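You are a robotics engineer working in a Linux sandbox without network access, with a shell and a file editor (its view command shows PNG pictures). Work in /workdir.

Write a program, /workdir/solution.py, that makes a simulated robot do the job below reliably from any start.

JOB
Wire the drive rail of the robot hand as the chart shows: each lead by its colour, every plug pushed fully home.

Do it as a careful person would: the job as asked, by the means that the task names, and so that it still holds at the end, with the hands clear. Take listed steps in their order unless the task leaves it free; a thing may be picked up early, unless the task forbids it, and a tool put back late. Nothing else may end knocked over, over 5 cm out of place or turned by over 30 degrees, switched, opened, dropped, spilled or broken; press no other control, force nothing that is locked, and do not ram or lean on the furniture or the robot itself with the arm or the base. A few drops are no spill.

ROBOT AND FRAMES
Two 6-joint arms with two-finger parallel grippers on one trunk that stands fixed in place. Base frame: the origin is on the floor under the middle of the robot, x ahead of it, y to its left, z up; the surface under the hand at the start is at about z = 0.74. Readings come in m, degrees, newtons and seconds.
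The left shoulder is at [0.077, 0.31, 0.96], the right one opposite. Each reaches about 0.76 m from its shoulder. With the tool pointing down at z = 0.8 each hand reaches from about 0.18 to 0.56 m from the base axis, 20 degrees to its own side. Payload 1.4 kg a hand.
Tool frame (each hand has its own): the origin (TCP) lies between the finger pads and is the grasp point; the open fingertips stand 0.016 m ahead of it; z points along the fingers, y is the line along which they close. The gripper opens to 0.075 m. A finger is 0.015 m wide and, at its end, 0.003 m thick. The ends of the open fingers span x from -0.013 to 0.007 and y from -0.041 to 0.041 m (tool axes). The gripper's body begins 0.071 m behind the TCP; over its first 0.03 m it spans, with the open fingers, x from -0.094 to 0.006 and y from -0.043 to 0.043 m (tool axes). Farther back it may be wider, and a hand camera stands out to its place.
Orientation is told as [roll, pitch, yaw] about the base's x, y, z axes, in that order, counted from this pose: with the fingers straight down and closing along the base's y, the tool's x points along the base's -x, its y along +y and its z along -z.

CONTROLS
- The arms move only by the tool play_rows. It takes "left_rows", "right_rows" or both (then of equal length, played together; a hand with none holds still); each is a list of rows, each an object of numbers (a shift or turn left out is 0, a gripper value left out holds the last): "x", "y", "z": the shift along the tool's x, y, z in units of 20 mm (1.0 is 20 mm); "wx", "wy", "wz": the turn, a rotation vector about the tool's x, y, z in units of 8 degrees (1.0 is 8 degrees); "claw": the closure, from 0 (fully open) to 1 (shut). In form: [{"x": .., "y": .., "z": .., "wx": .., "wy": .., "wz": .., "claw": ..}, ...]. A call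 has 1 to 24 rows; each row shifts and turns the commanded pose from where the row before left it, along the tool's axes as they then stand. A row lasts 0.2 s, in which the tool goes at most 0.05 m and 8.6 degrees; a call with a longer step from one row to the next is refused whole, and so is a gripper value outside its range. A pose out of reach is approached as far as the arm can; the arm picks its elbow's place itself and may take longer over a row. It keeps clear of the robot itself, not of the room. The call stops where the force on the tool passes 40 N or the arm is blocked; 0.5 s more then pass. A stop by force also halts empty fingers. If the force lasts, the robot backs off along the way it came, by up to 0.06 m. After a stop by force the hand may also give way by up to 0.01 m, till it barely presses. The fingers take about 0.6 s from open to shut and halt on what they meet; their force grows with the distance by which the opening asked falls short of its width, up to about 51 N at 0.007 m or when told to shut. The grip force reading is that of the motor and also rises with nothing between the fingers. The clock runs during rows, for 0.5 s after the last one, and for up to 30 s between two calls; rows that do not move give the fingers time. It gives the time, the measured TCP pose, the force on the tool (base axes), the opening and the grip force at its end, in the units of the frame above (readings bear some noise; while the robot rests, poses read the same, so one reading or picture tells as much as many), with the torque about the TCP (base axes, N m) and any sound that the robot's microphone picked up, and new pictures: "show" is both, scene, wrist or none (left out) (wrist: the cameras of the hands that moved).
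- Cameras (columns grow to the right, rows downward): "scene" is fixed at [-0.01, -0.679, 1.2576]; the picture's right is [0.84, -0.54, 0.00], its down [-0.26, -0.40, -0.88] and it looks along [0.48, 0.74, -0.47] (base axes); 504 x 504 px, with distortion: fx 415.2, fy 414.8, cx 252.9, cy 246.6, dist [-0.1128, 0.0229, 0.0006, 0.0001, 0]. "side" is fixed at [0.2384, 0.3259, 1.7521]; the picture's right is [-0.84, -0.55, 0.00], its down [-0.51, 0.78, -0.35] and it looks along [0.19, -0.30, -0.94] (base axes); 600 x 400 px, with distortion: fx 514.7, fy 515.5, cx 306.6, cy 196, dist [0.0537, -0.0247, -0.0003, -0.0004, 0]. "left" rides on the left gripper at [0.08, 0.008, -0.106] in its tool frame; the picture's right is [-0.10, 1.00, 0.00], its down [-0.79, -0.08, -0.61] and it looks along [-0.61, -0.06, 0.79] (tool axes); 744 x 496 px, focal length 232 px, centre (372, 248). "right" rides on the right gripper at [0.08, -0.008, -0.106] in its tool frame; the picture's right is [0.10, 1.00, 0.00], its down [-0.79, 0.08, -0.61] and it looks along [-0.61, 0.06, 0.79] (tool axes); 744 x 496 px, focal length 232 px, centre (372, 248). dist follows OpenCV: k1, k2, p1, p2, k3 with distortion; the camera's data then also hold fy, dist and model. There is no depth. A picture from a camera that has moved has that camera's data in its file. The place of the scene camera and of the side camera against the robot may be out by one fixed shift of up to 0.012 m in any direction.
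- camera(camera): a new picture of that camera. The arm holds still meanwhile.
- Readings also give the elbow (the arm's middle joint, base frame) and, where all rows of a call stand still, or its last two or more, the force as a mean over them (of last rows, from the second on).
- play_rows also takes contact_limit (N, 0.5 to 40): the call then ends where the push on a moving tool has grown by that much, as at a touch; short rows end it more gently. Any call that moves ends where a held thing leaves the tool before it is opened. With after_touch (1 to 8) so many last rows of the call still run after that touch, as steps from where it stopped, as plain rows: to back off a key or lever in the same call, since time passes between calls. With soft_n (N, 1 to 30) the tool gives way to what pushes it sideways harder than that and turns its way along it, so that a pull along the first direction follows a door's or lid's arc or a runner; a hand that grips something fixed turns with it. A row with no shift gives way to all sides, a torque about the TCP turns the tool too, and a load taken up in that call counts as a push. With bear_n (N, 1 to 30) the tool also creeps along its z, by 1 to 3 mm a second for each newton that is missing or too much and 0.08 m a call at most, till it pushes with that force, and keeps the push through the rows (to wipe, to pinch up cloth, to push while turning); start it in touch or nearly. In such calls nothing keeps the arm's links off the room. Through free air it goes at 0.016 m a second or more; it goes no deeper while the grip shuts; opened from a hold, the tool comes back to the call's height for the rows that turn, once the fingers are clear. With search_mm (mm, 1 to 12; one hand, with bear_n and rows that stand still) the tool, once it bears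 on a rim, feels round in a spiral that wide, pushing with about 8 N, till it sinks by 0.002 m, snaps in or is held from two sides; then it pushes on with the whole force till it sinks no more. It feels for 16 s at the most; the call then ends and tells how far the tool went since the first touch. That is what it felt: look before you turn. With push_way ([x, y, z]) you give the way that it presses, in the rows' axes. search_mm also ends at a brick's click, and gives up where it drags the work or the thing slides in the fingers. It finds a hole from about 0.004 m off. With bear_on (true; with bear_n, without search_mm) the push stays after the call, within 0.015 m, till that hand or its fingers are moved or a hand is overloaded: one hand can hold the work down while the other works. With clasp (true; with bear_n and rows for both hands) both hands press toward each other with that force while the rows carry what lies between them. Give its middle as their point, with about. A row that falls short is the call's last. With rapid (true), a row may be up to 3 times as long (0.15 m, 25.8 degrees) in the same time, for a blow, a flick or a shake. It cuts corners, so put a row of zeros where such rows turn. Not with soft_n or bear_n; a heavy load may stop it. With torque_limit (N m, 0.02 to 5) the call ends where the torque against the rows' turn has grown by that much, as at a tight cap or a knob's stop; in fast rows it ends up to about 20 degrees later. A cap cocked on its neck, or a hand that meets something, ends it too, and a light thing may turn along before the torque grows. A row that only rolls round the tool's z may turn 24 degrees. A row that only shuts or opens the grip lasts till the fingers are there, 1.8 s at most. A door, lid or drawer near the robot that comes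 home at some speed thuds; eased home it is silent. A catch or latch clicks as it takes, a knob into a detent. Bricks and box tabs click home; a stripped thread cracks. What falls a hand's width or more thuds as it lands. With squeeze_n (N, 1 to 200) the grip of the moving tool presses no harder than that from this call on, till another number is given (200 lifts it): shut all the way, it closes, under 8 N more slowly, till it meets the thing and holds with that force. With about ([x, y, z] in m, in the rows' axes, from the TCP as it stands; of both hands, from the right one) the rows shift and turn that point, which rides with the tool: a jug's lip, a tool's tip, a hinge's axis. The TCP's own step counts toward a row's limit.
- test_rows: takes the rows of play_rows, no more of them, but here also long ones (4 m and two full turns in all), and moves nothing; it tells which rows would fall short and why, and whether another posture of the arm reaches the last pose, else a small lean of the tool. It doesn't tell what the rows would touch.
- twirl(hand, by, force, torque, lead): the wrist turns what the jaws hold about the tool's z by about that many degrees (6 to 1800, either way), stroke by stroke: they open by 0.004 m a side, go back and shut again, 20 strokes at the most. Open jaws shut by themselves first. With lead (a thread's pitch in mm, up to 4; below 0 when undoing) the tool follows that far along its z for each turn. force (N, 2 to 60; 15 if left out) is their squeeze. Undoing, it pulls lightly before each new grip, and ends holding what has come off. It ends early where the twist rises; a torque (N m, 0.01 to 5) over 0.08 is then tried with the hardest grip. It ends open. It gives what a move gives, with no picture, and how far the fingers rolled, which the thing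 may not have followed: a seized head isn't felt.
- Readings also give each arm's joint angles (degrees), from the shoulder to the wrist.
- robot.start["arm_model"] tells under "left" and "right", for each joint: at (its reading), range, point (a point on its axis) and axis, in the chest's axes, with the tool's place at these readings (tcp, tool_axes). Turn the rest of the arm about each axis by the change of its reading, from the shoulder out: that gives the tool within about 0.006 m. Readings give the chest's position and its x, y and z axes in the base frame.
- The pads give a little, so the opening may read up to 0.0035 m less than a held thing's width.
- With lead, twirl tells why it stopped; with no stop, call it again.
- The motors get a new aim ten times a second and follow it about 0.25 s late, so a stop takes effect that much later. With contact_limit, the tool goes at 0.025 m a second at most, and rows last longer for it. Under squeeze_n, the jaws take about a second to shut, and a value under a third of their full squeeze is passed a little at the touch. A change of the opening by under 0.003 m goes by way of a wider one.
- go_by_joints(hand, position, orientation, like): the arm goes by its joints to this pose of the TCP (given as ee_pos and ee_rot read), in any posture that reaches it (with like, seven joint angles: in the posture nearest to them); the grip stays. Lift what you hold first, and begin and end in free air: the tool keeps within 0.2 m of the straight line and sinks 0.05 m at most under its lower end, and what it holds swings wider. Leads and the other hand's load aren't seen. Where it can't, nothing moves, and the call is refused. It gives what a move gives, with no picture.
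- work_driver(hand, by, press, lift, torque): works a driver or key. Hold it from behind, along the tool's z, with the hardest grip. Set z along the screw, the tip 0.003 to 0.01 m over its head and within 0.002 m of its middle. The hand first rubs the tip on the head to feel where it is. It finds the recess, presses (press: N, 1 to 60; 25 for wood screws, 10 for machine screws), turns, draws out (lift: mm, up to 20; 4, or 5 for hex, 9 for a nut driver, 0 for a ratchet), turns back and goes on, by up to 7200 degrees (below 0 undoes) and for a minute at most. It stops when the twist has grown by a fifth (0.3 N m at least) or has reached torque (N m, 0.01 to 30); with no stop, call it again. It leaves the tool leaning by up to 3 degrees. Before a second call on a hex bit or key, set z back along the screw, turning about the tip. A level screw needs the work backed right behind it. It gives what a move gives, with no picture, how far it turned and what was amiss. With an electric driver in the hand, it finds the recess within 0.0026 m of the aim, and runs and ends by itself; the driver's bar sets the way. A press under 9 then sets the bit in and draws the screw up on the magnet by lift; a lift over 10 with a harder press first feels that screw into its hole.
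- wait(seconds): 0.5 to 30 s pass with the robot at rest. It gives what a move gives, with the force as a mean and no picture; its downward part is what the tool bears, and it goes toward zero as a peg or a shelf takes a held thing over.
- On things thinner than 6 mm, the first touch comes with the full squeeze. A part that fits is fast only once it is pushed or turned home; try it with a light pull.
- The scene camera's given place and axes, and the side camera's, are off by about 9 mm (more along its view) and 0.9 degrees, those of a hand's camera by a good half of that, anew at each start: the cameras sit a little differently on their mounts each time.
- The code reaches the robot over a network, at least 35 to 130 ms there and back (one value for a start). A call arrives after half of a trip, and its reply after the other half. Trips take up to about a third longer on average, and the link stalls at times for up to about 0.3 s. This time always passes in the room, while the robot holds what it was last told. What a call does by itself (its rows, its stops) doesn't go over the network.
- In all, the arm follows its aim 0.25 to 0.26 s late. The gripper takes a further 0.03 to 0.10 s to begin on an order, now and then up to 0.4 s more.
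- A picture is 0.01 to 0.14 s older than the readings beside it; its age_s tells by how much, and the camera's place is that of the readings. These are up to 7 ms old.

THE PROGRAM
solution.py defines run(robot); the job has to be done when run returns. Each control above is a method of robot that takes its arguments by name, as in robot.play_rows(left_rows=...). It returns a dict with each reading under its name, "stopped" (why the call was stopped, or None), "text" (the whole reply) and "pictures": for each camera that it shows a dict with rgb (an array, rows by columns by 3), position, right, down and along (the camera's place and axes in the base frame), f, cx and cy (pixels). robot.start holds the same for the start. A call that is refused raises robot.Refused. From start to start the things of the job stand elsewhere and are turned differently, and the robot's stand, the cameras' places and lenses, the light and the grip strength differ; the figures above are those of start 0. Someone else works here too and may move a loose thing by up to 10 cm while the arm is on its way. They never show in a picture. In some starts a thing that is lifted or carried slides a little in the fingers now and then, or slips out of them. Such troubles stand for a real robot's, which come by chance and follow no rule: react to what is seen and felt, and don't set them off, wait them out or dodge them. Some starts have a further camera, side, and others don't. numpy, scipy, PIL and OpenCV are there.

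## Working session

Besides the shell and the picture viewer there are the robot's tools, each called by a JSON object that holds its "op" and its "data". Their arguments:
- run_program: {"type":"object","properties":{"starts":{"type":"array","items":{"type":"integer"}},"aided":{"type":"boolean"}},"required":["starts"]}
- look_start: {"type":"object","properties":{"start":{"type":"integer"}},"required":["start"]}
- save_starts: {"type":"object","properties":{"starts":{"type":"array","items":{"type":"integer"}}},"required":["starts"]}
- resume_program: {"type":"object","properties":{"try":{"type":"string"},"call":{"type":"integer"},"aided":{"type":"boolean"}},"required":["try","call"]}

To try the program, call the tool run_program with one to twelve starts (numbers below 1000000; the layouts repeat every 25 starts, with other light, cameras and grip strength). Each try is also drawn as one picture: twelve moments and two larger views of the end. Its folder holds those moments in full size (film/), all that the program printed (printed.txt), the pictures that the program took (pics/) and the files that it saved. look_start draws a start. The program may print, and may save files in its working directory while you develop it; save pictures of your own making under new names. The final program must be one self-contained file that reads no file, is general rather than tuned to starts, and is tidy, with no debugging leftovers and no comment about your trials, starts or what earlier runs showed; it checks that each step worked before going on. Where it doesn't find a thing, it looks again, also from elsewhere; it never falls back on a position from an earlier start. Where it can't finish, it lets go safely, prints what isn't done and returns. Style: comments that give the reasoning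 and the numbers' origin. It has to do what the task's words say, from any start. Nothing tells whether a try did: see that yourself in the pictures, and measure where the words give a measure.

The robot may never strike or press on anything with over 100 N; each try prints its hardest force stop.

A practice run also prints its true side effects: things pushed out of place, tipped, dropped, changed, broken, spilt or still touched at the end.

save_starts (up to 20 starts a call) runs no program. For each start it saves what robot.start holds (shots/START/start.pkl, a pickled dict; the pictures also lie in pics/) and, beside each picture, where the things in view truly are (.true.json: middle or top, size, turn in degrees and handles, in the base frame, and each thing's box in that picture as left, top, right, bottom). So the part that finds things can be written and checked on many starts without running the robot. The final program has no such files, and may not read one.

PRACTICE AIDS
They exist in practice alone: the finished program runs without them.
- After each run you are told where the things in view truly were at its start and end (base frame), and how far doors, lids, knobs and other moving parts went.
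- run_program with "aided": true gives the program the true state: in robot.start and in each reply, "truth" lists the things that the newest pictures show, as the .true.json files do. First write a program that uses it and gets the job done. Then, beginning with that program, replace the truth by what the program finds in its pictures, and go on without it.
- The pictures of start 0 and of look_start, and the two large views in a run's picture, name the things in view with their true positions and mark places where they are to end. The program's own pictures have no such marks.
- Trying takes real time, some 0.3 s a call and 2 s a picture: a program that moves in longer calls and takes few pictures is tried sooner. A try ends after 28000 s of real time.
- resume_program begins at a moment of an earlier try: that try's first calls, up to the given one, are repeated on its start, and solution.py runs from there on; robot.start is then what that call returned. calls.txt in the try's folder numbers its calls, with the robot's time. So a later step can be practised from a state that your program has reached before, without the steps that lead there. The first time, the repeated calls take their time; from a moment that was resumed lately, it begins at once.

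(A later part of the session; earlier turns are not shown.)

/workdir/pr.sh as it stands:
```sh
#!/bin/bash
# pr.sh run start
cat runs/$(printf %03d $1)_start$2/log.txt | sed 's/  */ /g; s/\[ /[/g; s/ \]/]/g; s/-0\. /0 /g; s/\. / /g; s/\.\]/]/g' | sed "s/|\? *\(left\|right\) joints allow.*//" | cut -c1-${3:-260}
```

```bash
cd /workdir && cat src/f_hand.py dbg.py
```

```text
# ---------------------------------------------------------------- the hands

FINGERS_DOWN = np.diag([-1.0, 1.0, -1.0])
OPENING = 75
PLACED = 8          # so many patches of the print, of 55 in all, fix a camera to about a millimetre
STIFFNESS = np.array([4400, 10000, 8000, 340, 340, 340])    # N mm a degree, from pressing on a module
# The outline of a finger's end (tool x, outward from its pad, tool z), from the front slope round to the back.
FINGER_END = np.array([(-16.7, 0, 4), (-4.4, 0, 16), (6, 0, 16), (6, 2.7, 16), (5.6, 5.2, 4)])


def tool_axes(pitch, yaw=0):
    """The tool's axes with the fingers leaning ahead by pitch degrees."""
    return rot((0, 0, yaw)) @ rot((0, -pitch, 0)) @ FINGERS_DOWN


def gripper_parts(opening):
    """Convex pieces of the hand, each as its corners in the tool's frame. The fingers are wedges."""
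    cuts = [(16, -5, 2.7), (4, -16.7, 5.2), (-10, -30, 10), (-30, -48, 18), (-62, -76, 27)]    # z, front, thickness
    parts = [[(x, side * (opening / 2 + y), z) for z, front, thick in pair for x in (6, front) for y in (0, thick)]
             for side in (1, -1) for pair in zip(cuts, cuts[1:])]
    parts.append([(x, y, z) for x in (6, -94) for y in (-48, 48) for z in (-62, -130)])
    return np.array(parts, float)


def gripper_points(opening):
    """A grid of points that fills these pieces."""
    steps = np.linspace([1, 0], [0, 1], 7)
    return np.einsum("ai,bj,ck,pijkd->pabcd", steps, steps, steps,
                     gripper_parts(opening).reshape(-1, 2, 2, 2, 3)).reshape(-1, 3)


def bent(joints, angles):
    """How the hand moves when the joints turn by these further degrees."""
    pose = Pose()
    for (point, axis), angle in zip(joints, angles):
        turn = rot(axis * angle)
        pose = pose * Pose(turn, point - turn @ point)
    return pose


class Hand:
    """One arm. Its readings are off by constant joint offsets, which the pictures of the rail reveal."""

    def __init__(self, robot, side):
        self.robot, self.side = robot, side
        self.model = {key: np.array(value) for key, value in robot.start["arm_model"][side].items()}
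        self.used = self.model["axis"].any(1)       # the list has a seventh joint that never turns
        self.chain = list(zip(1000 * self.model["point"][self.used], self.model["axis"][self.used]))
        self.chest = 1000 * np.array(robot.start["chest position"])
        self.heard = set()          # a latch snaps as it takes and pops as it lets go
        self.take(robot.start)
        self.aim = self.read        # the commanded pose, in the base frame
        self.exact = False          # whether that is known, or only guessed from a reading
        self.mount = self.read.inv() * View(robot.start["pictures"][side]).read    # camera in the tool, as told
        self.lens = self.mount      # the same as seen from the fingertips
        self.errors = np.zeros(12)  # six joint offsets, the mount's shift and turn
        self.base = Pose()          # the base frame in the rail's frame
        self.rest = np.zeros(6)     # what the last picture showed beyond these errors
        self.sightings = []         # joints, told and true camera pose of each good picture of the rail
        self.white = (1, 1, 1)

    def take(self, reply):
        self.reply = reply
        turn = Rotation.from_euler("xyz", reply[self.side + "_ee_rot"], degrees=True).as_matrix()
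        self.read = Pose(turn @ FINGERS_DOWN, 1000 * np.array(reply[self.side + "_ee_pos"]))
        self.width = 1000 * reply[self.side + "_grip_width"]
        self.force = np.array(reply[self.side + "_ft_force"])  #D
        self.torque = np.array(reply[self.side + "_ft_torque"])  #D
        self.heard |= {sound for sound in ("snap", "pop") if sound in reply["text"]}
        self.angles = np.array(reply[self.side + "_joint angles"])[self.used]
        self.joints = self.kinematics(self.angles)[1]

    def kinematics(self, angles):
        """The tool's pose at these joint angles, and for each joint a point on its axis and that axis."""
        link, joints = Pose(t=self.chest), []
        for (point, axis), angle in zip(self.chain, angles - self.model["at"][self.used]):
            joints.append((link(point), link.R @ axis))
            link = link * bent([(point, axis)], [angle])
        return link * Pose(self.model["tool_axes"].T, 1000 * self.model["tcp"]), joints

    def reaches(self, goal):
        """Whether the arm gets to goal with all joints 5 degrees from their stops.

        The elbow has to stay bent by 45 degrees: a straighter arm is slow to come to rest.
        """
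        aim, angles = self.aim_for(goal), self.angles
        for _ in range(40):
            tool, joints = self.kinematics(angles)
            miss = np.r_[aim.t - tool.t, 4 * turn_of(aim.R @ tool.R.T)]
            if norm(miss) < 1:
                low, high = self.model["range"][self.used].T
                return angles[2] > 45 and ((angles > low + 5) & (angles < high - 5)).all()
            slope = np.array([np.r_[np.radians(np.cross(axis, tool.t - point)), 4 * axis] for point, axis in joints])
            angles = angles + np.clip(np.linalg.solve(slope @ slope.T + 0.05 * np.eye(6), slope @ miss), -12, 12)
        return False

    def clears_robot(self, goals):
        """Whether the arm keeps clear of the robot itself at these poses, and 8 mm nearer to the trunk."""
        aim = self.aim
        rows = self.rows([self.aim_for(goal.moved((x, 0, 0))) for goal in goals for x in (0, -8)], count=1)
        self.aim = aim
        return "fall short" not in self.robot.test_rows(**{self.side + "_rows": rows})["text"]

    def camera_by_joints(self, read, joints, base, errors):
        return base * bent(joints, errors[:6]) * read * Pose(rot(errors[9:]), errors[6:9])

    @property
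    def pose(self):
        """The true TCP in the rail's frame."""
        camera = self.camera_by_joints(self.read * self.mount, self.joints, self.base, self.errors)
        return camera.moved(self.rest[:3], self.rest[3:]) * self.lens.inv()

    def look(self):
        """A picture, placed by the rail's print where that shows, else by the joints.

        The soft arm may swing on after its motors rest, so a picture that the print doesn't confirm is retaken.
        """
        for again, reaches in enumerate(((7, 2), (9, 6, 2))):
            if again:
                self.take(self.robot.wait(seconds=1.5))
            view = View(self.robot.camera(camera=self.side)["pictures"][self.side], self.white)
            self.read = view.read * self.mount.inv()
            guess = self.camera_by_joints(view.read, self.joints, self.base, self.errors)
            view.pose, view.agree = follow_rail(view, guess, (2, 0.4), reaches)
            LOOKS.append((again, view.agree, view.pose.t - guess.t, turn_of(view.pose.R @ guess.R.T), self.angles, view.pose.t))  #D
            if view.agree >= PLACED and norm(view.pose.t - guess.t) < 3.5:
                break
        if view.agree >= PLACED:
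            self.rest = np.r_[view.pose.t - guess.t, turn_of(view.pose.R @ guess.R.T)]
            if view.agree >= 20:
                self.sightings.append((self.joints, view.read, view.pose))
        else:
            view.pose = guess.moved(self.rest[:3], self.rest[3:])
        view.fingers = np.zeros_like(view.grey)
        for part in gripper_parts(self.width):
            paint_hull(view.fingers, view.project(part, self.lens)[:, ::-1])
        return view

    def find_fingers(self, views):
        """Places the camera against the open fingers: they are dark in all views, the ground behind is not."""
        view = views[0]
        grey = np.max([v.grey for v in views], 0)
        points, normals = [], []
        for side in (1, -1):
            corners = FINGER_END * [1, side, 1] + [0, side * OPENING / 2, 0]
            for a, b, count in zip(corners, corners[1:], (10, 10, 4, 16)):
                step = np.diff(view.project([a, b], self.mount), axis=0)[0]
                points += [a + (b - a) * (k + 0.5) / count for k in range(count)]
                normals += [side * step[::-1] * [1, -1] / norm(step)] * count
        points, normals = np.array(points), np.array(normals)
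        ground = np.median(sample(grey, view.project(points[None], self.mount) + 20 * normals))
        grey = cv2.GaussianBlur(np.minimum(grey, ground), (0, 0), 0.7)
        shift = np.zeros(3)
        for step, count, gap in ((1, 13, 1.5), (0.25, 6, 1), (0.08, 4, 1)):
            shifts = shift + step * np.mgrid[(slice(-count, count + 1),) * 3].reshape(3, -1).T
            uv = view.project(points - shifts[:, None], self.mount)
            shift = shifts[(sample(grey, uv + gap * normals) - sample(grey, uv - gap * normals)).mean(1).argmax()]
        self.lens = self.mount.moved(shift)

    def aim_for(self, goal, push=None):
        """The command that brings the true TCP to goal; with push (a point and newtons), also presses there."""
        here = self.pose
        aim = self.read.moved((goal.t - here.t) @ self.base.R, turn_of(goal.R @ here.R.T) @ self.base.R)
        if push is None:
            return aim
        point, force = self.read(here.inv()(push[0])), np.asarray(push[1]) @ self.base.R
        torques = np.array([axis @ np.cross(point - on_axis, force) for on_axis, axis in self.joints])
        return bent(self.joints, torques / STIFFNESS) * aim

    def rows(self, aims, step=25, turn=7, count=None):
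        """Rows from the present command through aims, at most step mm and turn degrees each."""
        rows = []
        for aim in aims:
            shift, spin = aim.t - self.aim.t, turn_of(aim.R @ self.aim.R.T)
            n = count or int(max(1, np.ceil(norm(shift) / step), np.ceil(norm(spin) / turn)))
            for _ in range(n):
                rows.append(dict(zip(("x", "y", "z", "wx", "wy", "wz"),
                                     map(float, np.r_[shift @ self.aim.R / 20, spin @ self.aim.R / 8] / n))))
                self.aim = self.aim.moved(shift / n, spin / n)
        return rows

    def play(self, rows):
        """Plays rows, 24 a call. Gives False if they were stopped or fell short."""
        for first in range(0, len(rows), 24):
            self.take(self.robot.play_rows(**{self.side + "_rows": rows[first:first + 24]}))
            if self.reply["stopped"] or "out of reach" in self.reply["text"]:
                self.lose_aim()
                return False
        return True

    def lose_aim(self):
        """After a stop the robot sets its command to where the hand was, which is some mm from where it rests."""
        self.aim, self.exact = self.read, False

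    def renew_aim(self):
        """Rows are relative, so a guessed command stays off until a pose is given outright; in free air only."""
        if self.exact:
            return
        aim, turn = self.read, Rotation.from_matrix(self.read.R @ FINGERS_DOWN).as_euler("xyz", degrees=True)
        try:
            self.take(self.robot.go_by_joints(hand=self.side, position=list(aim.t / 1000), orientation=list(turn),
                                              like=self.reply[self.side + "_joint angles"]))
        except self.robot.Refused as why:
            say("    renew refused", why)  #D
            return
        say("    renew", self.side, self.read.t - aim.t, turn_of(self.read.R @ aim.R.T), extra_text(self))  #D
        self.aim, self.exact = aim, not self.reply["stopped"]

    def move(self, *path, step=25, opening=None, settle=0):
        """Takes the true TCP along path; settle adds so many rows of rest."""
        rows = self.rows([self.aim_for(goal) for goal in path], step)
        if opening is not None:
            rows[0]["claw"] = 1 - opening / OPENING
        return self.play(rows + [{}] * settle)

    @property
    def lag(self):
        """How far the command lies beyond the hand, in the rail's axes."""
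        return self.base.R @ (self.aim.t - self.read.t)

    def steer(self, *goals):
        """Takes the TCP to each goal in turn, to 2.5 mm if it can. Gives False if something is in the way.

        Friction and weight hold the hand up to 12 mm off its aim, but steadily so. Each aim therefore lies
        beyond its goal by what was missing before.
        """
        trim = self.lag
        for goal in goals:
            for again in (True, True, False):
                if not self.move(goal.moved(trim), step=7, settle=1):
                    return False
                miss = goal.t - self.pose.t
                STEER.append((self.side, goal.t, trim.copy(), miss, goal is goals[-1]))  #D
                trim += 0.8 * miss
                if norm(miss) > 7 and (goal is goals[-1] or not again):
                    say("    steer off", goal.t, miss)  #D
                    return False
                if norm(miss) < 2.5:
                    break
        return True

    def grip(self, opening):
        self.play([{"claw": 1 - opening / OPENING}])


def calibrate(hands):
    """Fits the base's place and each arm's errors to the pictures of the rail and of the fingers."""
    def parts(x):
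        return Pose(rot((0, 0, x[3])), x[:3]), x[4:].reshape(-1, 12)

    # Sizes of the errors: the task names up to 6 degrees at the hand with only some mm, so most of it
    # is in the wrist, and 5 mm and half a degree for the mount.
    usual = np.tile([1, 1, 1, 3, 3, 3, 4, 4, 4, 0.5, 0.5, 0.5], len(hands))

    def misses(x):
        base, all_errors = parts(x)
        out = [x[4:] / usual, [(x[2] + TABLE_Z) / 5]]
        for hand, errors in zip(hands, all_errors):
            for joints, read, seen in hand.sightings[:8] + hand.sightings[8:][-24:]:
                pose = hand.camera_by_joints(read, joints, base, errors)
                out += [(pose.t - seen.t) / 0.7, turn_of(pose.R @ seen.R.T) / 0.15]
            if hand.lens is not hand.mount:
                mount = hand.mount * Pose(rot(errors[9:]), errors[6:9])
                out.append((mount.inv()((0, 0, 10)) - hand.lens.inv()((0, 0, 10))) / 0.6)
        return np.concatenate(out)

    x = np.r_[hands[0].base.t, turn_of(hands[0].base.R)[2], *(hand.errors for hand in hands)]
    for _ in range(3):
        miss = misses(x)
        slope = np.array([(misses(x + step) - miss) / 0.01 for step in 0.01 * np.eye(len(x))]).T
        x -= np.linalg.lstsq(slope, miss, rcond=None)[0]
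    base, all_errors = parts(x)
    for hand, errors in zip(hands, all_errors):
        hand.base, hand.errors, hand.rest = base, errors, np.zeros(6)


def table_white(view):
    """The table's colour before the rail, scaled to a mean of one."""
    x, y = np.mgrid[-20:-200:-4, 0:-700:-4]
    uv = view.project(np.stack([x, y, 0 * x], -1))
    colour = np.median(sample(view.rgb, uv)[view.inside(uv) & (uv[..., 1] < 200)], 0)
    return colour / colour.mean()


def place_views(hands, shots):
    """Calibrates the arms on these shots (hand, joints, view), as far as they show the rail."""
    def follow(hand, joints, view):
        guess = hand.camera_by_joints(view.read, joints, hand.base, hand.errors)
        view.pose, view.agree = follow_rail(view, guess, (8, 2), (9, 6, 2))
        if view.agree >= 15:
            view.pose, view.agree = follow_rail(view, view.pose, (20, 4), (2,))

    def use(views):
        for hand in hands:
            hand.sightings = [(joints, v.read, v.pose) for h, joints, v in shots if h is hand and v in views]
        if views:
            calibrate(hands)

    # The drives look alike, so a find may be off by their spacing of 94 mm: the finds have to agree.
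    finds = [view for *_, view in shots if view.agree >= 15]
    groups = [[v for v in finds if norm((v.pose.t - v.read.t) - (view.pose.t - view.read.t)) < 45] for view in finds]
    use(max(groups, key=lambda group: sum(view.agree for view in group), default=[]))
    for _ in range(2):
        for shot in shots:
            follow(*shot)
        use([view for *_, view in shots if view.agree >= 15])


def find_bearings(robot):
    """Finds the rail and calibrates both arms on it. Gives the hands, or None if the rail isn't found."""
    hands = [Hand(robot, "left"), Hand(robot, "right")]
    # In the base frame: x, the left hand's y, z, lean and yaw. The right hand keeps 400 mm beside it.
    places = [(400, 220, 890, 35, 0), (400, 340, 860, 30, 0), (310, 380, 920, 8, 0), (330, 300, 900, 15, -35),
              (310, 220, 930, 8, 0), (330, 140, 900, 15, 35), (310, 70, 920, 8, 0), (400, 100, 860, 30, 0)]
    spares = [(x, y, z, pitch, 0) for x, z, pitch in ((340, 900, 35), (390, 920, 20)) for y in (80, 220, 360)]
    shots = []
    for hand in hands:
        hand.renew_aim()
    for stops in (places, spares):
        for x, y, z, pitch, yaw in stops:
            aims = [Pose(tool_axes(pitch, yaw), (x, y - 400 * k, z)) for k in range(2)]
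            count = max(6, *(int(norm(aim.t - hand.aim.t) / 40) + 1 for hand, aim in zip(hands, aims)))
            rows = {hand.side + "_rows": hand.rows([aim], count=count) + [{"claw": 0}] * 4
                    for hand, aim in zip(hands, aims)}
            reply = robot.play_rows(**rows, show="wrist")
            for hand in hands:
                hand.take(reply)
                if reply["stopped"] or f"{hand.side} hand out of reach" in reply["text"]:
                    hand.lose_aim()
                view = View(reply["pictures"][hand.side])
                if not yaw:
                    view.pose, view.agree = search_rail(view)
                say(f"cal {hand.side} {view.agree}", view.pose and view.read.t - view.pose.t, extra_text(hand))  #D
                shots.append((hand, hand.joints, view))
        place_views(hands, shots)
        say("placed", [view.agree for *_, view in shots], hands[0].base.t, *(hand.errors for hand in hands))  #D
        if min(len(hand.sightings) for hand in hands) >= 5:
            break
    if min(len(hand.sightings) for hand in hands) < 2:
        return None
    for hand in hands:
        views = [view for h, _, view in shots if h is hand]
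        hand.white = table_white(max((v for v in views if v.agree >= 15), key=lambda v: v.pose.t[2]))
        hand.find_fingers(views + [View(robot.start["pictures"][hand.side])])
    calibrate(hands)
    return hands

# ---- development only
import pickle
np.set_printoptions(suppress=True, linewidth=200, precision=1)
LOG = []
def ang(P): return Rotation.from_matrix(P.R).as_euler('xyz', degrees=True)
def tang(P): return Rotation.from_matrix(P.R @ FINGERS_DOWN).as_euler('xyz', degrees=True)
def draw(view, colour, pose, name, size=(110, 90), k=4, extra=()):
    im = cv2.resize(np.clip((view.rgb/255)**.75*280, 0, 255).astype(np.uint8), None, fx=k, fy=k, interpolation=cv2.INTER_CUBIC)
    pts, _ = outline(view, colour, pose)
    for p in view.project(pose(pts[::2])): cv2.circle(im, tuple(np.round(p*k+(k-1)/2).astype(int)), 1, (255, 0, 255), -1)
    cv2.drawMarker(im, tuple(np.round(view.project(pose([NOSE[colour], 0, 0]))*k+(k-1)/2).astype(int)), (255, 255, 255), 0, 8)
    for e in extra: cv2.drawMarker(im, tuple(np.round(view.project(e)*k+(k-1)/2).astype(int)), (0, 255, 255), 1, 8)
    c = view.project(pose([-10, 0, 0])); x0 = int(np.clip(c[0]-size[0]/2, 0, 744-size[0]))*k; y0 = int(np.clip(c[1]-size[1]/2, 0, 496-size[1]))*k
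    im = im[y0:y0+size[1]*k, x0:x0+size[0]*k][::-1, ::-1, ::-1].copy()
    cv2.putText(im, name, (4, 14), 0, .5, (255, 255, 255), 1)
    LOG.append(im); cv2.imwrite(f'd{len(LOG):03d}.png', im)
def truth_plugs(hand,reply=None):
    out=[]
    for t in (reply or hand.reply)['truth']:
        if 'plug' in t['name']:
            c=t['name'].split()[0]; L=BODY+BOOT+NOSE[c]
            out.append((c,hand.base*Pose(rot((0,0,t['yaw']+90)),1000*np.array(t['centre']))*Pose(t=(L/2-NOSE[c],0,0))))
    return out
def extra_text(h): return ' | '.join(l[:110] for l in h.reply['text'].split('\n') if not l.startswith(('left_','right_','chest','time','stops so far')) and 'joints allow' not in l)
TXT=[]
def say(*a):
    t=' '.join(map(str,a)); TXT.append(t); open('log.txt','a').write(t+'\n')
def save_state(name,hands,**more):
    pickle.dump(([{k:(('P',v.R,v.t) if isinstance(v,Pose) else v) for k,v in h.__dict__.items() if k!='robot'} for h in hands],{k:(('P',v.R,v.t) if isinstance(v,Pose) else v) for k,v in more.items()}),open(name,'wb'))
def load_state(name,robot):
    hs,more=pickle.load(open(name,'rb')); out=[]
    fix=lambda d:{k:(Pose(v[1],v[2]) if isinstance(v,tuple) and len(v)==3 and isinstance(v[0],str) and v[0]=='P' else v) for k,v in d.items()}
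    for d in hs:
        h=Hand.__new__(Hand); h.__dict__=fix(d); h.robot=robot; out.append(h)
    return out,fix(more)
def show_map(view,found,z=7,box=None):
    im=np.stack([table_map(view,np.ascontiguousarray(view.rgb[...,k]),z) for k in (2,1,0)],-1)
    im=cv2.resize(np.clip((im/255)**.75*280,0,255).astype(np.uint8),None,fx=2,fy=2,interpolation=cv2.INTER_CUBIC)
    for c,p,sh in found:
        q=(onto_plane(view,p(np.array([[-36,0,0],[NOSE[c],0,0.]])),z)-MAP_CORNER)*2+.5
        cv2.arrowedLine(im,tuple(map(int,q[0,::-1])),tuple(map(int,q[1,::-1])),(255,0,255),1,cv2.LINE_AA)
    return im[::-1,::-1]
import time
REC=[]; MAPS=[]; T0=time.time()
def plain(v): return ('P',v.R,v.t) if isinstance(v,Pose) else v
def fmt(v): return f'{v:.2f}' if isinstance(v,(float,np.floating)) else f'{v.t}' if isinstance(v,Pose) else str(v)
def rec(view,name,colour,**kw): REC.append(dict(name=name,colour=colour,read=view.read.t,pose=plain(view.pose),white=view.white,fingers=np.packbits(view.fingers>0),**{k:plain(v) for k,v in kw.items()}))
def note(h,view,name,colour,plug,**kw):
    rec(view,name,colour,side=h.side,plug=plug,tool=h.pose,lens=h.lens,width=h.width,**kw)
    say(f"  {h.reply['time_s']:.0f} {h.side[0]} d{len(LOG)+1} {name}: {plug.t} {ang(plug)}",*[f'{k} {fmt(v)}' for k,v in kw.items()],f"w {h.width:.1f} n {view.agree}",extra_text(h))
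    draw(view,colour,plug,name)
def note_map(view,name,costs=None,around=None):
    rec(view,name,None,plugs={c:[plain(p) for p in v] for c,v in view.plugs.items()})
    im=show_map(view,[(c,p,0) for c,v in view.plugs.items() for p in v],CORD)[::-1,::-1].copy()
    txt=''
    if costs is not None:
        path,length=view.paths[costs.argmin()]; txt=f'{np.sort(costs)[:3]} len {3*len(path)-3}/{length:.0f}'
        cv2.polylines(im,[np.round(path[:,::-1]*2).astype(np.int32)],False,(0,255,255),1)
    if around is not None:
        cv2.polylines(im,[np.round((around.cord[:,:2]-MAP_CORNER)[:,::-1]*2).astype(np.int32)],False,(255,255,0),1); txt=f'{middle_of(around.plug)} {ang(around.plug)}'
    c=int(np.clip(2*(view.pose.t[1]-MAP_CORNER[1]),500,1820)); im=im[120:,c-500:c+500][::-1,::-1].copy(); MAPS.append(0); cv2.putText(im,f'{len(MAPS)} {name}',(8,700),0,1.2,(255,255,255),2)
    cv2.imwrite(f'm{len(MAPS):03d}.jpg',im)
    say(f' m{len(MAPS)}',name,txt,''.join(c[0]*len(v) for c,v in view.plugs.items()),f'n {view.agree}')
def seat_gap(view,colour,u):
    seen,share=fit_plug([view],colour,socket_pose(u),(3,0.3,0.3,.3,.3,.3)); return f'{seen.t[0]:.1f}/{share:.2f}'
MOVES=[]; LOOKS=[]; STEER=[]; _play=Hand.play
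def play(self,rows):
    r=_play(self,rows); MOVES.append((self.side,plain(self.aim),plain(self.read),self.angles,self.force,len(rows),self.reply['time_s'],None if r else self.reply['text']))
    if not r: say('    STOP',self.side,self.pose.t,extra_text(self))
    return r
Hand.play=play
def dump(w):
    pickle.dump((REC,MOVES),open('rec.pkl','wb')); pickle.dump(LOOKS,open('looks.pkl','wb')); pickle.dump(STEER,open('steer.pkl','wb')); n=lambda k:sum(k in t for t in TXT)
    print(f'seated {len(w.seated)} real {time.time()-T0:.0f}',*[f'{k.strip()}={n(k)}' for k in ('miss','NOSNAP','STOP','pinch:','  turn','gone','WRONG','unsure','slid!','  tip ','again','blind','way along','steer off','POP','noway','renew refused') if n(k)])
def mishap(hand, first): pass
```

```bash
cd /workdir && cat src/b_geom.py src/e_cord.py src/d_plug.py
```

```text
# ---------------------------------------------------------------- poses and pictures

class Pose:
    """A rigid placement: the columns of R are its axes, t is its origin."""

    def __init__(self, R=None, t=(0, 0, 0)):
        self.R = np.eye(3) if R is None else np.array(R, float)
        self.t = np.array(t, float)

    def __mul__(self, other):
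        return Pose(self.R @ other.R, self(other.t))

    def __call__(self, points):
        return np.asarray(points, float) @ self.R.T + self.t

    def inv(self):
        return Pose(self.R.T, -self.t @ self.R)

    def moved(self, shift=(0, 0, 0), turn=(0, 0, 0)):
        """Shifted, and turned about its own origin (degrees), both in the parent's axes."""
        return Pose(rot(turn) @ self.R, self.t + shift)


def rot(vector):
    return cv2.Rodrigues(np.radians(np.asarray(vector, float)))[0]


def turn_of(R):
    return np.degrees(Rotation.from_matrix(R).as_rotvec())


def norm(v):
    return np.linalg.norm(v, axis=-1)


def sample(image, uv, border=0):
    uv = np.asarray(uv, np.float32)
    return cv2.remap(image, uv[..., 0], uv[..., 1], cv2.INTER_LINEAR, borderValue=border)


class View:
    """One picture of a hand camera. read is its pose as told, pose the true one in the rail's frame."""

    def __init__(self, picture, white=(1, 1, 1)):
        self.white = white  #D
        self.rgb = picture["rgb"] / np.float32(white)
        self.grey = cv2.cvtColor(self.rgb, cv2.COLOR_RGB2GRAY)
        self.f = picture["f"]
        self.centre = np.array([picture["cx"], picture["cy"]]) - 0.5    # pixel middles are whole numbers
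        axes = np.array([picture["right"], picture["down"], picture["along"]]).T
        self.read = Pose(Rotation.from_matrix(axes).as_matrix(), 1000 * np.array(picture["position"]))
        self.pose, self.agree = None, 0     # agree: how many patches of the rail's print confirm the pose
        self.tints = {}

    def project(self, points, pose=None):
        pose = pose or self.pose
        local = (np.asarray(points, float) - pose.t) @ pose.R
        return self.f * local[..., :2] / np.maximum(local[..., 2:], 1) + self.centre

    def inside(self, uv, margin=2):
        return ((uv >= margin) & (uv < np.array(self.grey.shape[::-1]) - 1 - margin)).all(-1)

    def tint(self, colour):
        """How much of this lead's colour each pixel has, 0 to 1. Shade changes neither hue nor saturation."""
        if not self.tints:
            hue, saturation, value = cv2.split(cv2.cvtColor(cv2.GaussianBlur(self.rgb, (0, 0), 0.6),
                                                            cv2.COLOR_RGB2HSV))
            saturation *= value / np.maximum(value, 35)     # in the dark, noise passes for colour
            for name, (middle, half, full) in HUES.items():
                near = np.clip((half - abs((hue - middle + 180) % 360 - 180)) / 6 + 0.5, 0, 1)
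                self.tints[name] = near * np.clip((saturation - 0.08) / (full - 0.08), 0, 1)
        return self.tints[colour]

# ---------------------------------------------------------------- cords

CORD_LENGTH = 265       # of a bus lead, from boot to boot
CROWDED = 0.015         # a cord across a grip's box fills a tenth of it


def cord_end(view, plug):
    """The map cell where the plug's cord begins, and the heading (radians) in which it leaves."""
    start, ahead = onto_plane(view, plug([(-BODY - BOOT, 0, 0), (-BODY - BOOT - 5, 0, 0)]), CORD)
    return start - MAP_CORNER, np.arctan2(*(ahead - start)[::-1])


def cord_costs(view, colour):
    """What a step of a cord costs at each map cell: nothing on the colour, little where it may be hidden."""
    tint = cv2.GaussianBlur(table_map(view, view.tint(colour), CORD), (0, 0), 1)
    cost = 4 * np.clip(1 - tint / 0.55, 0, 1) ** 2 + 0.3 * (1 - tint)
    cover = np.maximum(view.fingers, np.max([view.tint(c) for c in HUES if c != colour], 0))
    cover = cv2.dilate(table_map(view, cover, CORD, 1), np.ones((3, 3))) > 0.4
    cost[cover] = np.minimum(cost[cover], 1)
    for plug in view.plugs[colour]:     # a body has the colour too, but is no proof of a cord
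        paint_hull(cost, onto_plane(view, plug(BODIES[colour]), CORD) - MAP_CORNER, 1.2)
    return cost


def cord_ways(view, colour, plug, length, beam):
    """The likeliest ways of the plug's cord, 3 mm longer each time: their cells, last headings and costs.

    Bending costs too, so a cord is followed straight through a crossing.
    """
    cost = cord_costs(view, colour)
    start, heading = cord_end(view, plug)
    bends = np.radians([-24, -15, -8, -3, 0, 3, 8, 15, 24])
    offsets = np.mgrid[-2:3, -2:3].reshape(2, -1).T
    ways, heading, total = (start + offsets)[:, None], np.full(25, heading), 0.1 * norm(offsets) ** 2
    for _ in range(int(length / 3)):
        heading = (heading[:, None] + bends).ravel()
        place = np.repeat(ways[:, -1], len(bends), 0) + 3 * np.c_[np.cos(heading), np.sin(heading)]
        total = (total[:, None] + 8 * bends ** 2).ravel() + sample(cost, place[None, :, ::-1], 1)[0] - 0.2
        # Of ways that agree in place and heading only the cheapest goes on.
        order = np.argsort(total)
        key = np.round(place[order] / 1.5) @ [1e3, 1e6] + np.round(np.degrees(heading[order]) % 360 / 8)
        keep = order[np.sort(np.unique(key, return_index=True)[1])[:beam]]
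        ways = np.concatenate([ways[keep // len(bends)], place[keep, None]], 1)
        heading, total = heading[keep], total[keep]
        yield ways, heading, total


def cord_start(view, colour, plug):
    """Points along the first 105 mm of a lying plug's cord, 3 mm apart."""
    *_, (ways, _, _) = cord_ways(view, colour, plug, 105, 300)
    return np.c_[ways[0] + MAP_CORNER, np.full(len(ways[0]), CORD)]


def link_costs(view, plug, others):
    """How dear the best way of a bus cord's length is from this plug to each of the others."""
    # A raised plug shows farther from the camera than it stands, which lengthens its cord in the map.
    def gain(p):
        start, heading = cord_end(view, p)
        return 0.8 * (p((-BODY - BOOT, 0, 0))[:2] - MAP_CORNER - start) @ [np.cos(heading), np.sin(heading)]

    ends = [(*cord_end(view, other), CORD_LENGTH + gain(plug) + gain(other)) for other in others]
    best = np.full(len(others), np.inf)
    view.paths = {}  #D
    for ways, heading, total in cord_ways(view, "green", plug, 30 + max(end[2] for end in ends), 1500):
        for k, (end, out, length) in enumerate(ends):
            arrive = (total + (norm(ways[:, -1] - end) / 2.5) ** 2 + 8 * (1 + np.cos(heading - out))
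                      + ((3 * ways.shape[1] - 3 - length) / 8) ** 2)
            if arrive.min() < best[k]: view.paths[k] = (ways[arrive.argmin()], length)  #D
            best[k] = min(best[k], arrive.min())
    return best


class Surroundings:
    """What lies or hangs around one plug, as a view from above shows it."""

    def __init__(self, view, colour, plug):
        self.view, self.colour, self.plug = view, colour, plug
        self.cord = cord_start(view, colour, plug)

        def hulls(*bodies):
            canvas = np.zeros_like(view.grey)
            for points in bodies:
                paint_hull(canvas, view.project(points)[:, ::-1])
            return canvas

        own = hulls(plug(BODIES[colour]), plug(BOOT_POINTS))
        cv2.polylines(own, [np.round(view.project(self.cord)).astype(np.int32)], False, 1, 3)
        harmless = {c: hulls(*[module_corners(name) for name in PAINTED.get(c, ())]) for c in HUES}
        harmless[colour] += own
        self.clutter = hulls(*[p(nose_points(c)) for c in HUES for p in view.plugs[c] if p is not plug])
        for c in HUES:
            self.clutter[(view.tint(c) > 0.45) & (cv2.dilate(harmless[c], np.ones((5, 5))) == 0)] = 1

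    def crowding(self, place, back, front, half, unseen=0):
        """The share of a box on the table (in the axes of place) in which something shows.

        It is 26 mm high, as the cords of wired leads hang that high over the middle of the table.
        """
        box = np.mgrid[back:front:2, -half:half:15j, 2:27:8].reshape(3, -1).T
        uv = self.view.project(Pose(rot((0, 0, yaw_of(place))), place.t * [1, 1, 0])(box))[None]
        return float(np.maximum(sample(self.clutter, uv), unseen * sample(self.view.fingers, uv, 1)).mean())

    def at_grip(self, plug=None, margin=0, unseen=0):
        """Crowding over a plug's body and where the fingers come down beside it."""
        return self.crowding(plug or self.plug, -30 - margin, -2 + margin, WIDTH[self.colour] / 2 + 7 + margin, unseen)

    def on_cord(self, k, toward):
        """A place on the plug's own cord, 3 k mm behind the boot, that heads toward this point."""
        x, y, _ = toward - self.cord[k]
        return Pose(rot((0, 0, np.degrees(np.arctan2(y, x)))), self.cord[k])

    def lane(self):
        """Two places on the own cord: the nearest where open fingers can land, and one halfway to the boot."""
        for k in range(4, 19, 2):
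            places = [self.on_cord(k, self.cord[0]), self.on_cord(k // 2, middle_of(self.plug))]
            if self.crowding(places[0], -8, 18, WIDTH[self.colour] / 2 + 8, 1) < CROWDED / 2:
                return places
        return []

# ---------------------------------------------------------------- plugs

# A plug's frame: the origin is the middle of its body's front, x points along the nose, z up.
BODY, BOOT, AXIS_Z, CORD = 26, 10, 7, 1.9      # lengths, the axis' height when it lies, the cord's radius
NOSE = {"red": 10, "yellow": 14, "blue": 14, "green": 13}
WIDTH = {"red": 13.5, "yellow": 13.5, "blue": 13.5, "green": 15.7}
GRIP_READS = {"red": 12.3, "yellow": 12.3, "blue": 12.3, "green": 15.0}     # less, as the pads give
ON_SIDE_READS = 13.3        # a bus plug gripped across its height of 14 mm


def ring(x, radius):
    angle = np.linspace(0, 2 * np.pi, 24, endpoint=False)
    return np.c_[np.full(24, x), radius * np.cos(angle), radius * np.sin(angle)]


def body_points(colour):
    """Points whose hull is the body: a rounded 26 x 15.7 x 14 box for the bus, else a rounded cylinder."""
    arc = np.radians([0, 45, 90])
    if colour != "green":
        return np.vstack([ring(x, WIDTH[colour] / 2) for x in (0, -BODY)])
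    corner = np.array([(np.cos(a) * np.cos(b), np.sin(a) * np.cos(b), np.sin(b)) for a in arc for b in arc])
    corner = np.array([BODY / 2, WIDTH[colour] / 2, AXIS_Z]) - 1.8 + 1.8 * corner
    return np.vstack([corner * signs for signs in np.mgrid[-1:2:2, -1:2:2, -1:2:2].reshape(3, -1).T]) - [BODY / 2, 0, 0]


def nose_points(colour):
    return np.vstack([ring(x, 6 if colour == "green" else 2.5) for x in (0, NOSE[colour])])


BODIES = {colour: body_points(colour) for colour in HUES}
BOOT_POINTS = np.vstack([ring(-BODY, 3.8), ring(-BODY - BOOT, 2.5)])
STUB_POINTS = np.vstack([ring(-BODY - BOOT, CORD), ring(-BODY - BOOT - 8, CORD)])   # the cord leaves it straight
MAP_CORNER, MAP_SIZE = np.array([-380, -930]), (420, 1160)      # the table before the rail and beside it


def outline(view, colour, pose):
    """Points (in the plug's frame) along the plug's outline in this view, and the outward normals there."""
    parts = []
    for points in (BODIES[colour], BOOT_POINTS):
        uv = view.project(pose(points)).astype(np.float32)
        hull = cv2.convexHull(uv, returnPoints=False)[:, 0]
        hull = np.r_[hull, hull[0]]
        steps = np.diff(uv[hull], axis=0)
        run = np.r_[0, np.cumsum(norm(steps))]
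        at = np.linspace(0, run[-1], int(np.clip(run[-1], 16, 130)), endpoint=False)
        side = np.searchsorted(run, at, "right") - 1
        on = np.transpose([np.interp(at, run, c) for c in points[hull].T])
        parts.append((on, steps[side, ::-1] * [1, -1] / norm(steps[side])[:, None], uv[hull]))
    points, normals = [], []
    for (on, normal, _), (_, _, other) in zip(parts, parts[::-1]):
        free = np.array([cv2.pointPolygonTest(other, tuple(p), True) < -1 for p in view.project(pose(on))])
        free &= on[:, 0] > 0.2 - BODY - BOOT        # the boot's end runs on into the cord
        points.append(on[free])
        normals.append(normal[free])
    return np.vstack(points), np.vstack(normals)


def colour_edges(view, colour, uv, normals, reach):
    """Where the colour ends along each normal, within reach pixels; gives the places and which were found."""
    along = np.arange(-reach - 3, reach + 3.01, 0.5)
    line = uv[:, None] + along[:, None] * normals[:, None]
    total = np.cumsum(sample(view.tint(colour), line), 1)
    k = np.arange(6, len(along) - 6)
    drop = (total[:, k - 1] - total[:, k - 6] - total[:, k + 5] + total[:, k]) / 5
    best = k[(drop - 0.1 * (along[k] / reach) ** 2).argmax(1)]
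    # Between pixels: the share of the inner colour in the mix, summed across the edge.
    cut = sample(view.rgb, line)[np.arange(len(uv))[:, None], best[:, None] + np.arange(-4, 5)]
    inner, outer = cut[:, :1], cut[:, -1:]
    share = np.clip(((cut - outer) * (inner - outer)).sum(2) / (norm(inner - outer) ** 2 + 1e-3), 0, 1)
    place = along[best] - 2.25 + 0.5 * share.sum(1)
    return uv + place[:, None] * normals, (drop.max(1) > 0.4) & view.inside(line).all(1)


def fit_plug(views, colour, guess, spread, reaches=(6, 4, 2.5, 1.5, 1.5)):
    """Fits the plug's outline. spread: the trust in the guess (3 x mm, 3 x degrees, in the plug's axes).

    Gives the pose and the share of the outline that lies on an edge of the colour.
    """
    weight = 1 / np.array(spread, float)
    middle = Pose(t=(BODY / 2, 0, 0))       # turning about the body's middle keeps shifts and turns apart
    x, share = np.zeros(6), 0

    def placed(x):
        return guess * middle.inv() * Pose(rot(x[3:]), x[:3]) * middle

    for reach in reaches:
        marks, count = [], 0
        for view in views:
            points, normals = outline(view, colour, placed(x))
            edges, found = colour_edges(view, colour, view.project(placed(x)(points)), normals, reach)
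            marks.append((view, points[found], normals[found], edges[found]))
            count += len(points)

        def misses(x):
            pose = placed(x)
            return np.concatenate([((v.project(pose(p)) - e) * n).sum(1) for v, p, n, e in marks])

        for _ in range(3):
            miss = misses(x)
            slope = np.array([(misses(x + step) - miss) / 0.01 for step in 0.01 * np.eye(6)]).T
            trust = 1 / (1 + (miss / (0.3 * reach)) ** 2) / 0.8 ** 2    # neighbouring points err alike
            x -= np.linalg.solve(slope.T * trust @ slope + np.diag(weight ** 2),
                                 slope.T @ (trust * miss) + weight ** 2 * x)
        share = (abs(misses(x)) < 0.8).sum() / count
    return placed(x), share


def covered_share(view, colour, plug):
    """How much of the plug's body is hidden by leads of other colours."""
    body = np.zeros_like(view.grey)
    paint_hull(body, view.project(plug(BODIES[colour]))[:, ::-1])
    body = cv2.erode(body, np.ones((3, 3))) > 0
    return float(np.mean(np.max([view.tint(c)[body] for c in HUES if c != colour], 0) > 0.4)) if body.any() else 1


def lying(x, y, yaw):
    """The pose of a plug that lies flat with its body's middle at x, y."""
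    return Pose(rot((0, 0, yaw)), (x, y, AXIS_Z)) * Pose(t=(BODY / 2, 0, 0))


def middle_of(plug):
    return plug((-BODY / 2, 0, 0))


def yaw_of(plug):
    return np.degrees(np.arctan2(plug.R[1, 0], plug.R[0, 0]))


def nearest(plugs, plug, within):
    """The one of plugs that is this plug, seen again; None if none lies within so many mm."""
    gaps = [norm((middle_of(p) - middle_of(plug))[:2]) for p in plugs]
    return plugs[np.argmin(gaps)] if plugs and min(gaps) < within else None


def onto_plane(view, points, z):
    """Where these points show on the level plane at height z, seen from the camera."""
    eye = view.pose.t
    return (eye + (points - eye) * (z - eye[2]) / (points[..., 2:] - eye[2]))[..., :2]


def table_map(view, image, z, border=0):
    """The picture laid on the level plane at height z: row x and column y, in mm from MAP_CORNER."""
    x, y = np.mgrid[:MAP_SIZE[0], :MAP_SIZE[1]] + MAP_CORNER[:, None, None]
    points = np.stack([x, y, np.full_like(x, z)], -1)
    sharp = abs((points - view.pose.t) @ view.pose.R[:, 2] - 245) < 225     # a cord is under 2 px wide beyond 470 mm
    return np.where(sharp, sample(image, view.project(points), border), border).astype(np.float32)


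def paint_hull(canvas, cells, value=1.0):
    hull = cv2.convexHull(np.round(16 * cells[:, ::-1]).astype(np.int32))
    cv2.fillConvexPoly(canvas, hull, value, shift=4)


def find_plugs(view, colour):
    """The poses of all plugs of this colour that lie on the table in this view, the surest first."""
    tint = np.minimum(1.4 * table_map(view, view.tint(colour), AXIS_Z), 1)
    tint[-MAP_CORNER[0] - 4:] = 0       # from there on it shows the modules' paint
    thick = cv2.filter2D(tint, -1, cv2.getStructuringElement(cv2.MORPH_ELLIPSE, (11, 11)) / 89)
    half, slack, found = 40, 14, []
    padded = np.pad(tint, half + slack)
    for _ in range(16):
        cell = np.array(np.unravel_index(cv2.GaussianBlur(thick, (0, 0), 3).argmax(), thick.shape))
        if thick[tuple(cell)] < 0.75:
            break
        window = padded[cell[0]:cell[0] + 2 * (half + slack) + 1, cell[1]:cell[1] + 2 * (half + slack) + 1]
        tries = []
        for yaw in range(0, 360, 10):
            plug = lying(*(cell + MAP_CORNER), yaw)
            body, tail = np.zeros((2, 2 * half + 1, 2 * half + 1), np.float32)
            for canvas, points in ((body, BODIES[colour]), (tail, BOOT_POINTS), (tail, STUB_POINTS)):
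                paint_hull(canvas, onto_plane(view, plug(points), AXIS_Z) - cell - MAP_CORNER + half)
            whole = np.maximum(body, tail)
            around = cv2.dilate(whole, np.ones((9, 9))) - whole
            tail = whole - body
            score = cv2.matchTemplate(window, body / body.sum() + 0.4 * tail / tail.sum() - 0.8 * around / around.sum(),
                                      cv2.TM_CCORR)
            tries.append((score.max(), *(cell + MAP_CORNER + np.unravel_index(score.argmax(), score.shape) - slack), yaw))
        score, *place = max(tries)
        plug, share = fit_plug([view], colour, lying(*place), (4, 4, 1.5, 6 if colour == "green" else 1, 3, 8), (4, 2.5, 1.5))
        cv2.circle(thick, tuple(map(int, cell[::-1])), 6, 0, -1)
        whole = view.inside(view.project(plug([(0, 0, 0), (-BODY - BOOT - 4, 0, 0)])), 5).all()
        if whole and score > 0.85 and share > 0.45 and not nearest(found, plug, 10):
            plug.sureness = score + share
            found.append(plug)
            paint_hull(thick, onto_plane(view, plug(BODIES[colour]), AXIS_Z) - MAP_CORNER, 0)
    return sorted(found, key=lambda plug: -plug.sureness)
```

```bash
cd /workdir && cat ms.py tr.sh; ls runs/020_start37 | head -20; ls runs/020_start37/files 2>/dev/null | head; ./tr.sh 020 37 | head -c 2500
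```

```text
import sys,cv2,numpy as np
# ms.py run start cols scale n n n ... (maps; dN for close-ups)
a=sys.argv; d=f'runs/{int(a[1]):03d}_start{a[2]}'; c=int(a[3]); s=float(a[4])
ims=[cv2.resize(cv2.imread(f'{d}/d{int(n[1:]):03d}.png' if n[0]=='d' else f'{d}/m{int(n):03d}.jpg'),(int(1000*s),int(720*s)),interpolation=cv2.INTER_AREA) for n in a[5:]]
while len(ims)%c: ims.append(ims[0]*0)
cv2.imwrite('v/a.png',np.vstack([np.hstack(ims[i:i+c]) for i in range(0,len(ims),c)]))
#!/bin/bash
# tr.sh run start : terse story of a try
./pr.sh $1 $2 500 | python -c "
import sys,re
out=[]
for l in sys.stdin:
    l=l.strip()
    if not l: continue
    if l.startswith('=='): out.append('\n'+re.sub(r'[(),\']','',l[3:])+':')
    elif m:=re.match(r'(m\d+) (\w+) (\d+) crowd (\S+) (\S+) (\[.*?\]) \[\S+ \S+ (\S+)\]',l): out.append(f'{m[1]}:{m[3]} c{float(m[4]):.2f} {[round(float(x)) for x in m[6][1:-1].split()[:2]]} y{float(m[7]):.0f}'.replace(', ',','))
    elif m:=re.match(r'(m\d+) gone',l): out.append(m[1]+'GONE')
    elif m:=re.match(r'\d+ \w (d\d+) pinch.*way \[(\S+) (\S+) .* w (\S+)',l): out.append(f'{m[1]}pinch({float(m[2]):.0f},{float(m[3]):.0f}){\"\" if float(m[4])>1 else \"EMPTY\"};')
    elif m:=re.match(r'\d+ \w (d\d+) hover.*share (\S+)',l):
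        if float(m[2])<.35: out.append(m[1]+'HOVERBAD;')
    elif m:=re.match(r'\d+ \w (d\d+) shut.*share (\S+) heel \S+ covered (\S+) ahead (\S+) high (\S+) w (\S+)',l):
        s,c,a,h,w=map(float,m.groups()[1:])
        if s<.4 or c>.05 or not -4.5<a<3 or h>3 or min(abs(w-15),abs(w-12.3))>=1 or abs(w-13.3)<.5: out.append(f'{m[1]}shut(s{s} c{c} a{a:.0f} h{h:.0f} w{w});')
    elif 'slid!' in l: out.append(l.split()[2]+'SLID')
    elif l=='way along_cord': out.append('(along)')
    elif l.startswith('steer off'): out.append('OFF'+l[l.rindex('['):])
    elif l.split()[0] in ('in','miss','jam','NOSNAP','again','STOP','turn','tip','blind','POP','DROP','Traceback'): out.append({'in':'IN |'}.get(l.split()[0],l.split()[0]))
    elif l.split()[0] in ('unsure','PAIR','doubt','FORCED'): out.append(l)
    elif l.startswith('seats'): out.append('\n'+' '.join(f'{u}:{g}/{s}' for u,g,s in re.findall(r'(\d+): (\S+)/(\S+)',l) if float(g)>0.5 or float(s)<.45)+f' ({l.count(\":\")} seats)')
print(' '.join(out))
"
calls.txt
d001.png
d002.png
d003.png
d004.png
d005.png
d006.png
d007.png
d008.png
d009.png
d010.png
d011.png
d012.png
d013.png
d014.png
d015.png
d016.png
d017.png
d018.png
d019.png
cat: runs/016_start37/log.txt: No such file or directory
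```

```bash
cd /workdir && cat pr.sh; ./tr.sh 20 37 | head -c 2500; python ms.py 20 37 3 0.6 1 2 3
```

```text
#!/bin/bash
# pr.sh run start
cat runs/$(printf %03d $1)_start$2/log.txt | sed 's/  */ /g; s/\[ /[/g; s/ \]/]/g; s/-0\. /0 /g; s/\. / /g; s/\.\]/]/g' | sed "s/|\? *\(left\|right\) joints allow.*//" | cut -c1-${3:-260}

blue 151 292: m4:292 c0.00 [-110,-273] y-5 IN | m6:151 c0.00 [-76,-206] y26 IN | 
yellow 78 254: m10:254 c0.00 [-81,-113] y44 IN | m12:78 c0.00 [-114,-122] y84 turn STOP m14:78 c0.00 [-76,-134] y66 NOSNAP m16:78 c0.00 [-73,-137] y52 IN | 
red 0 216: m20:0 c0.00 [-58,-4] y-28 IN | m22:216 c0.00 [-60,-66] y-20 IN | 
green 330 387: m26:330 c0.00 [-49,-339] y-16 IN | m31:387 c0.00 [-42,-400] y-23 IN | 
green 427 481: m39:427 c0.00 [-157,-423] y14 IN | unsure [12, 12, 12, 12, -12] m47:481 c0.00 [-91,-499] y-46 IN | unsure [-12, 8, 8, 8, -31, 8] 
green 521 575: m58:521 c0.00 [-113,-558] y-77 d37shut(s0.25 c0.0 a-5 h-1 w13.0); tip m62:521 c0.00 [-98,-562] y-72 d39shut(s0.3 c0.0 a-6 h-1 w13.0); tip m66:521 c0.00 [-84,-559] y-66 d41shut(s0.4 c0.0 a-1 h-2 w13.0); (along) m70:521 c0.00 [-82,-567] y-78 turn d43shut(s0.33 c0.0 a-5 h0 w13.0); m74:521 c0.00 [-52,-533] y-42 d45shut(s0.39 c0.0 a-3 h-1 w13.0); tip m78:575 c0.00 [-162,-561] y-108 turn d47shut(s0.55 c0.0 a-4 h2 w13.0); m82:575 c0.00 [-102,-561] y-66 d50SLID STOP STOP STOP NOSNAP m86:575 c0.00 [-103,-561] y-75 d52shut(s0.34 c0.0 a-3 h-0 w15.1); IN | (along) m91:521 c0.00 [-40,-501] y-18 d54pinch(-42,27); OFF[-36.5 4.1 -10.4] m96:521 c0.00 [-58,-480] y-12 d55HOVERBAD; m101GONE m105:521 c0.08 [-56,-477] y-18 d56pinch(-26,-23); OFF[-22.6 -15.9 -0.6] m109:521 c0.06 [-68,-484] y-14 STOP d57pinch(-25,24); POP doubt 481 0.00 [0 -481 40.5] [0 -481 40.5] 0.00 [0 -481 40.5] 0.00 
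 (10 seats) unsure [18, 18, -18, -18, 18] m123:521 c0.02 [-22,-440] y19 d58pinch(-83,-56); OFF[-41.2 -10.4 -12.4] POP doubt 427 0.00 [0 -427 40.5] [0 -427 40.5] 0.00 [0 -427 40.5] 0.00 
 (9 seats) m133:521 c0.02 [-133,-500] y34 turn d60shut(s0.0 c0.0 a1 h0 w15.1); m137:521 c0.07 [-75,-502] y18 d62shut(s0.09 c0.0 a1 h1 w15.1); unsure [10, 10, 10, 10, -37, -12, 10] m145:521 c0.00 [-63,-458] y23 IN | (along) PAIR WRONG m147GONE unsure [16, 16, -18, -18, 16] m155:521 c0.19 [-90,-505] y42 d67pinch(-31,-16); OFF[-8 1.9 -1.3] m159:521 c0.00 [-81,-524] y74 d69shut(s0.14 c0.0 a-0 h-1 w13.0); m164:521 c0.00 [-83,-523] y74 d71shut(s0.35 c0.0 a-0 h-4 w13.0); tip m168:521 c0.02 [-93,-526] y81 d72HOVERBAD; (along) m176:521 c0.01 [-93,-526] y80 turn OFF[0.2 -0.5 -9.9] m180:521 c0.03 [-93,-524] y82 d74HOVERBAD; (along) m188:521 c0.03 [-93,-524] y82 d76shut(s0.0 c0.0 a-2 h2 w1.2); (along) m192:521 c0.00 [-78,-475] y81 d78shut(s0.23 c0.0 a-1 h-1 w13.0); tip unsure [12, 12, 12, 12, -23, -14, 12] m200:521 c0.00 [-89,-490] y83 turn d80shut(s0.13 c0.0 a2 h4 w13.0);
```

View /workdir/v/a.png

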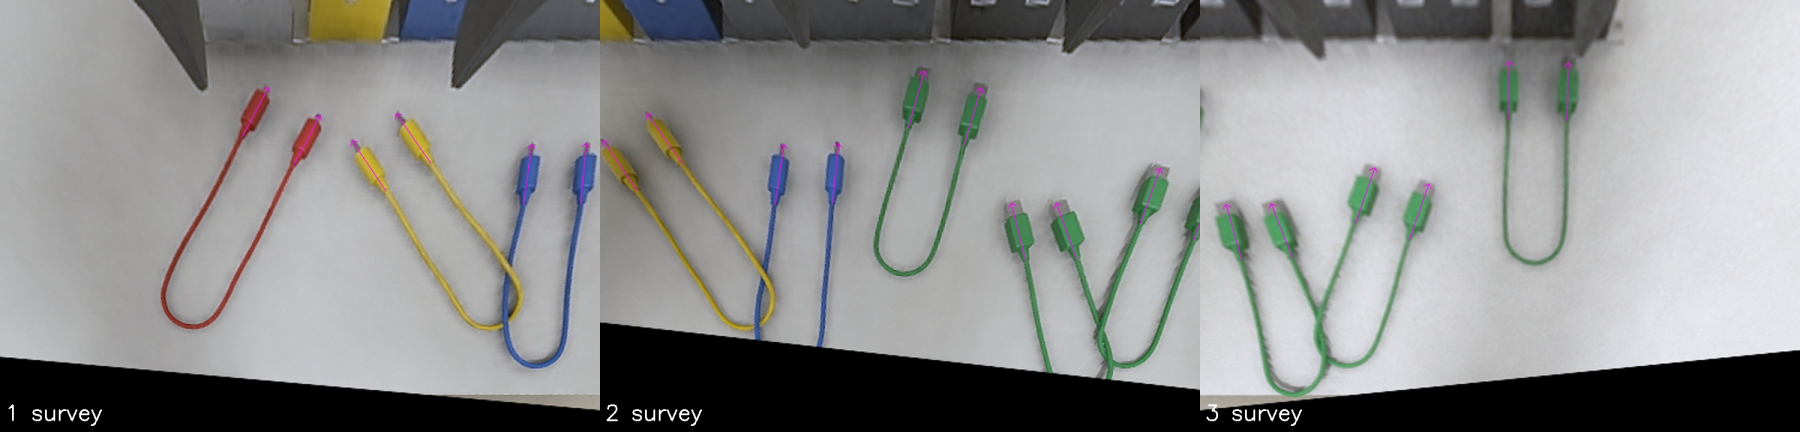

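```bash
cd /workdir && python ms.py 20 37 3 0.6 39 40 47 48 58 62
```

```text
(no output)
```

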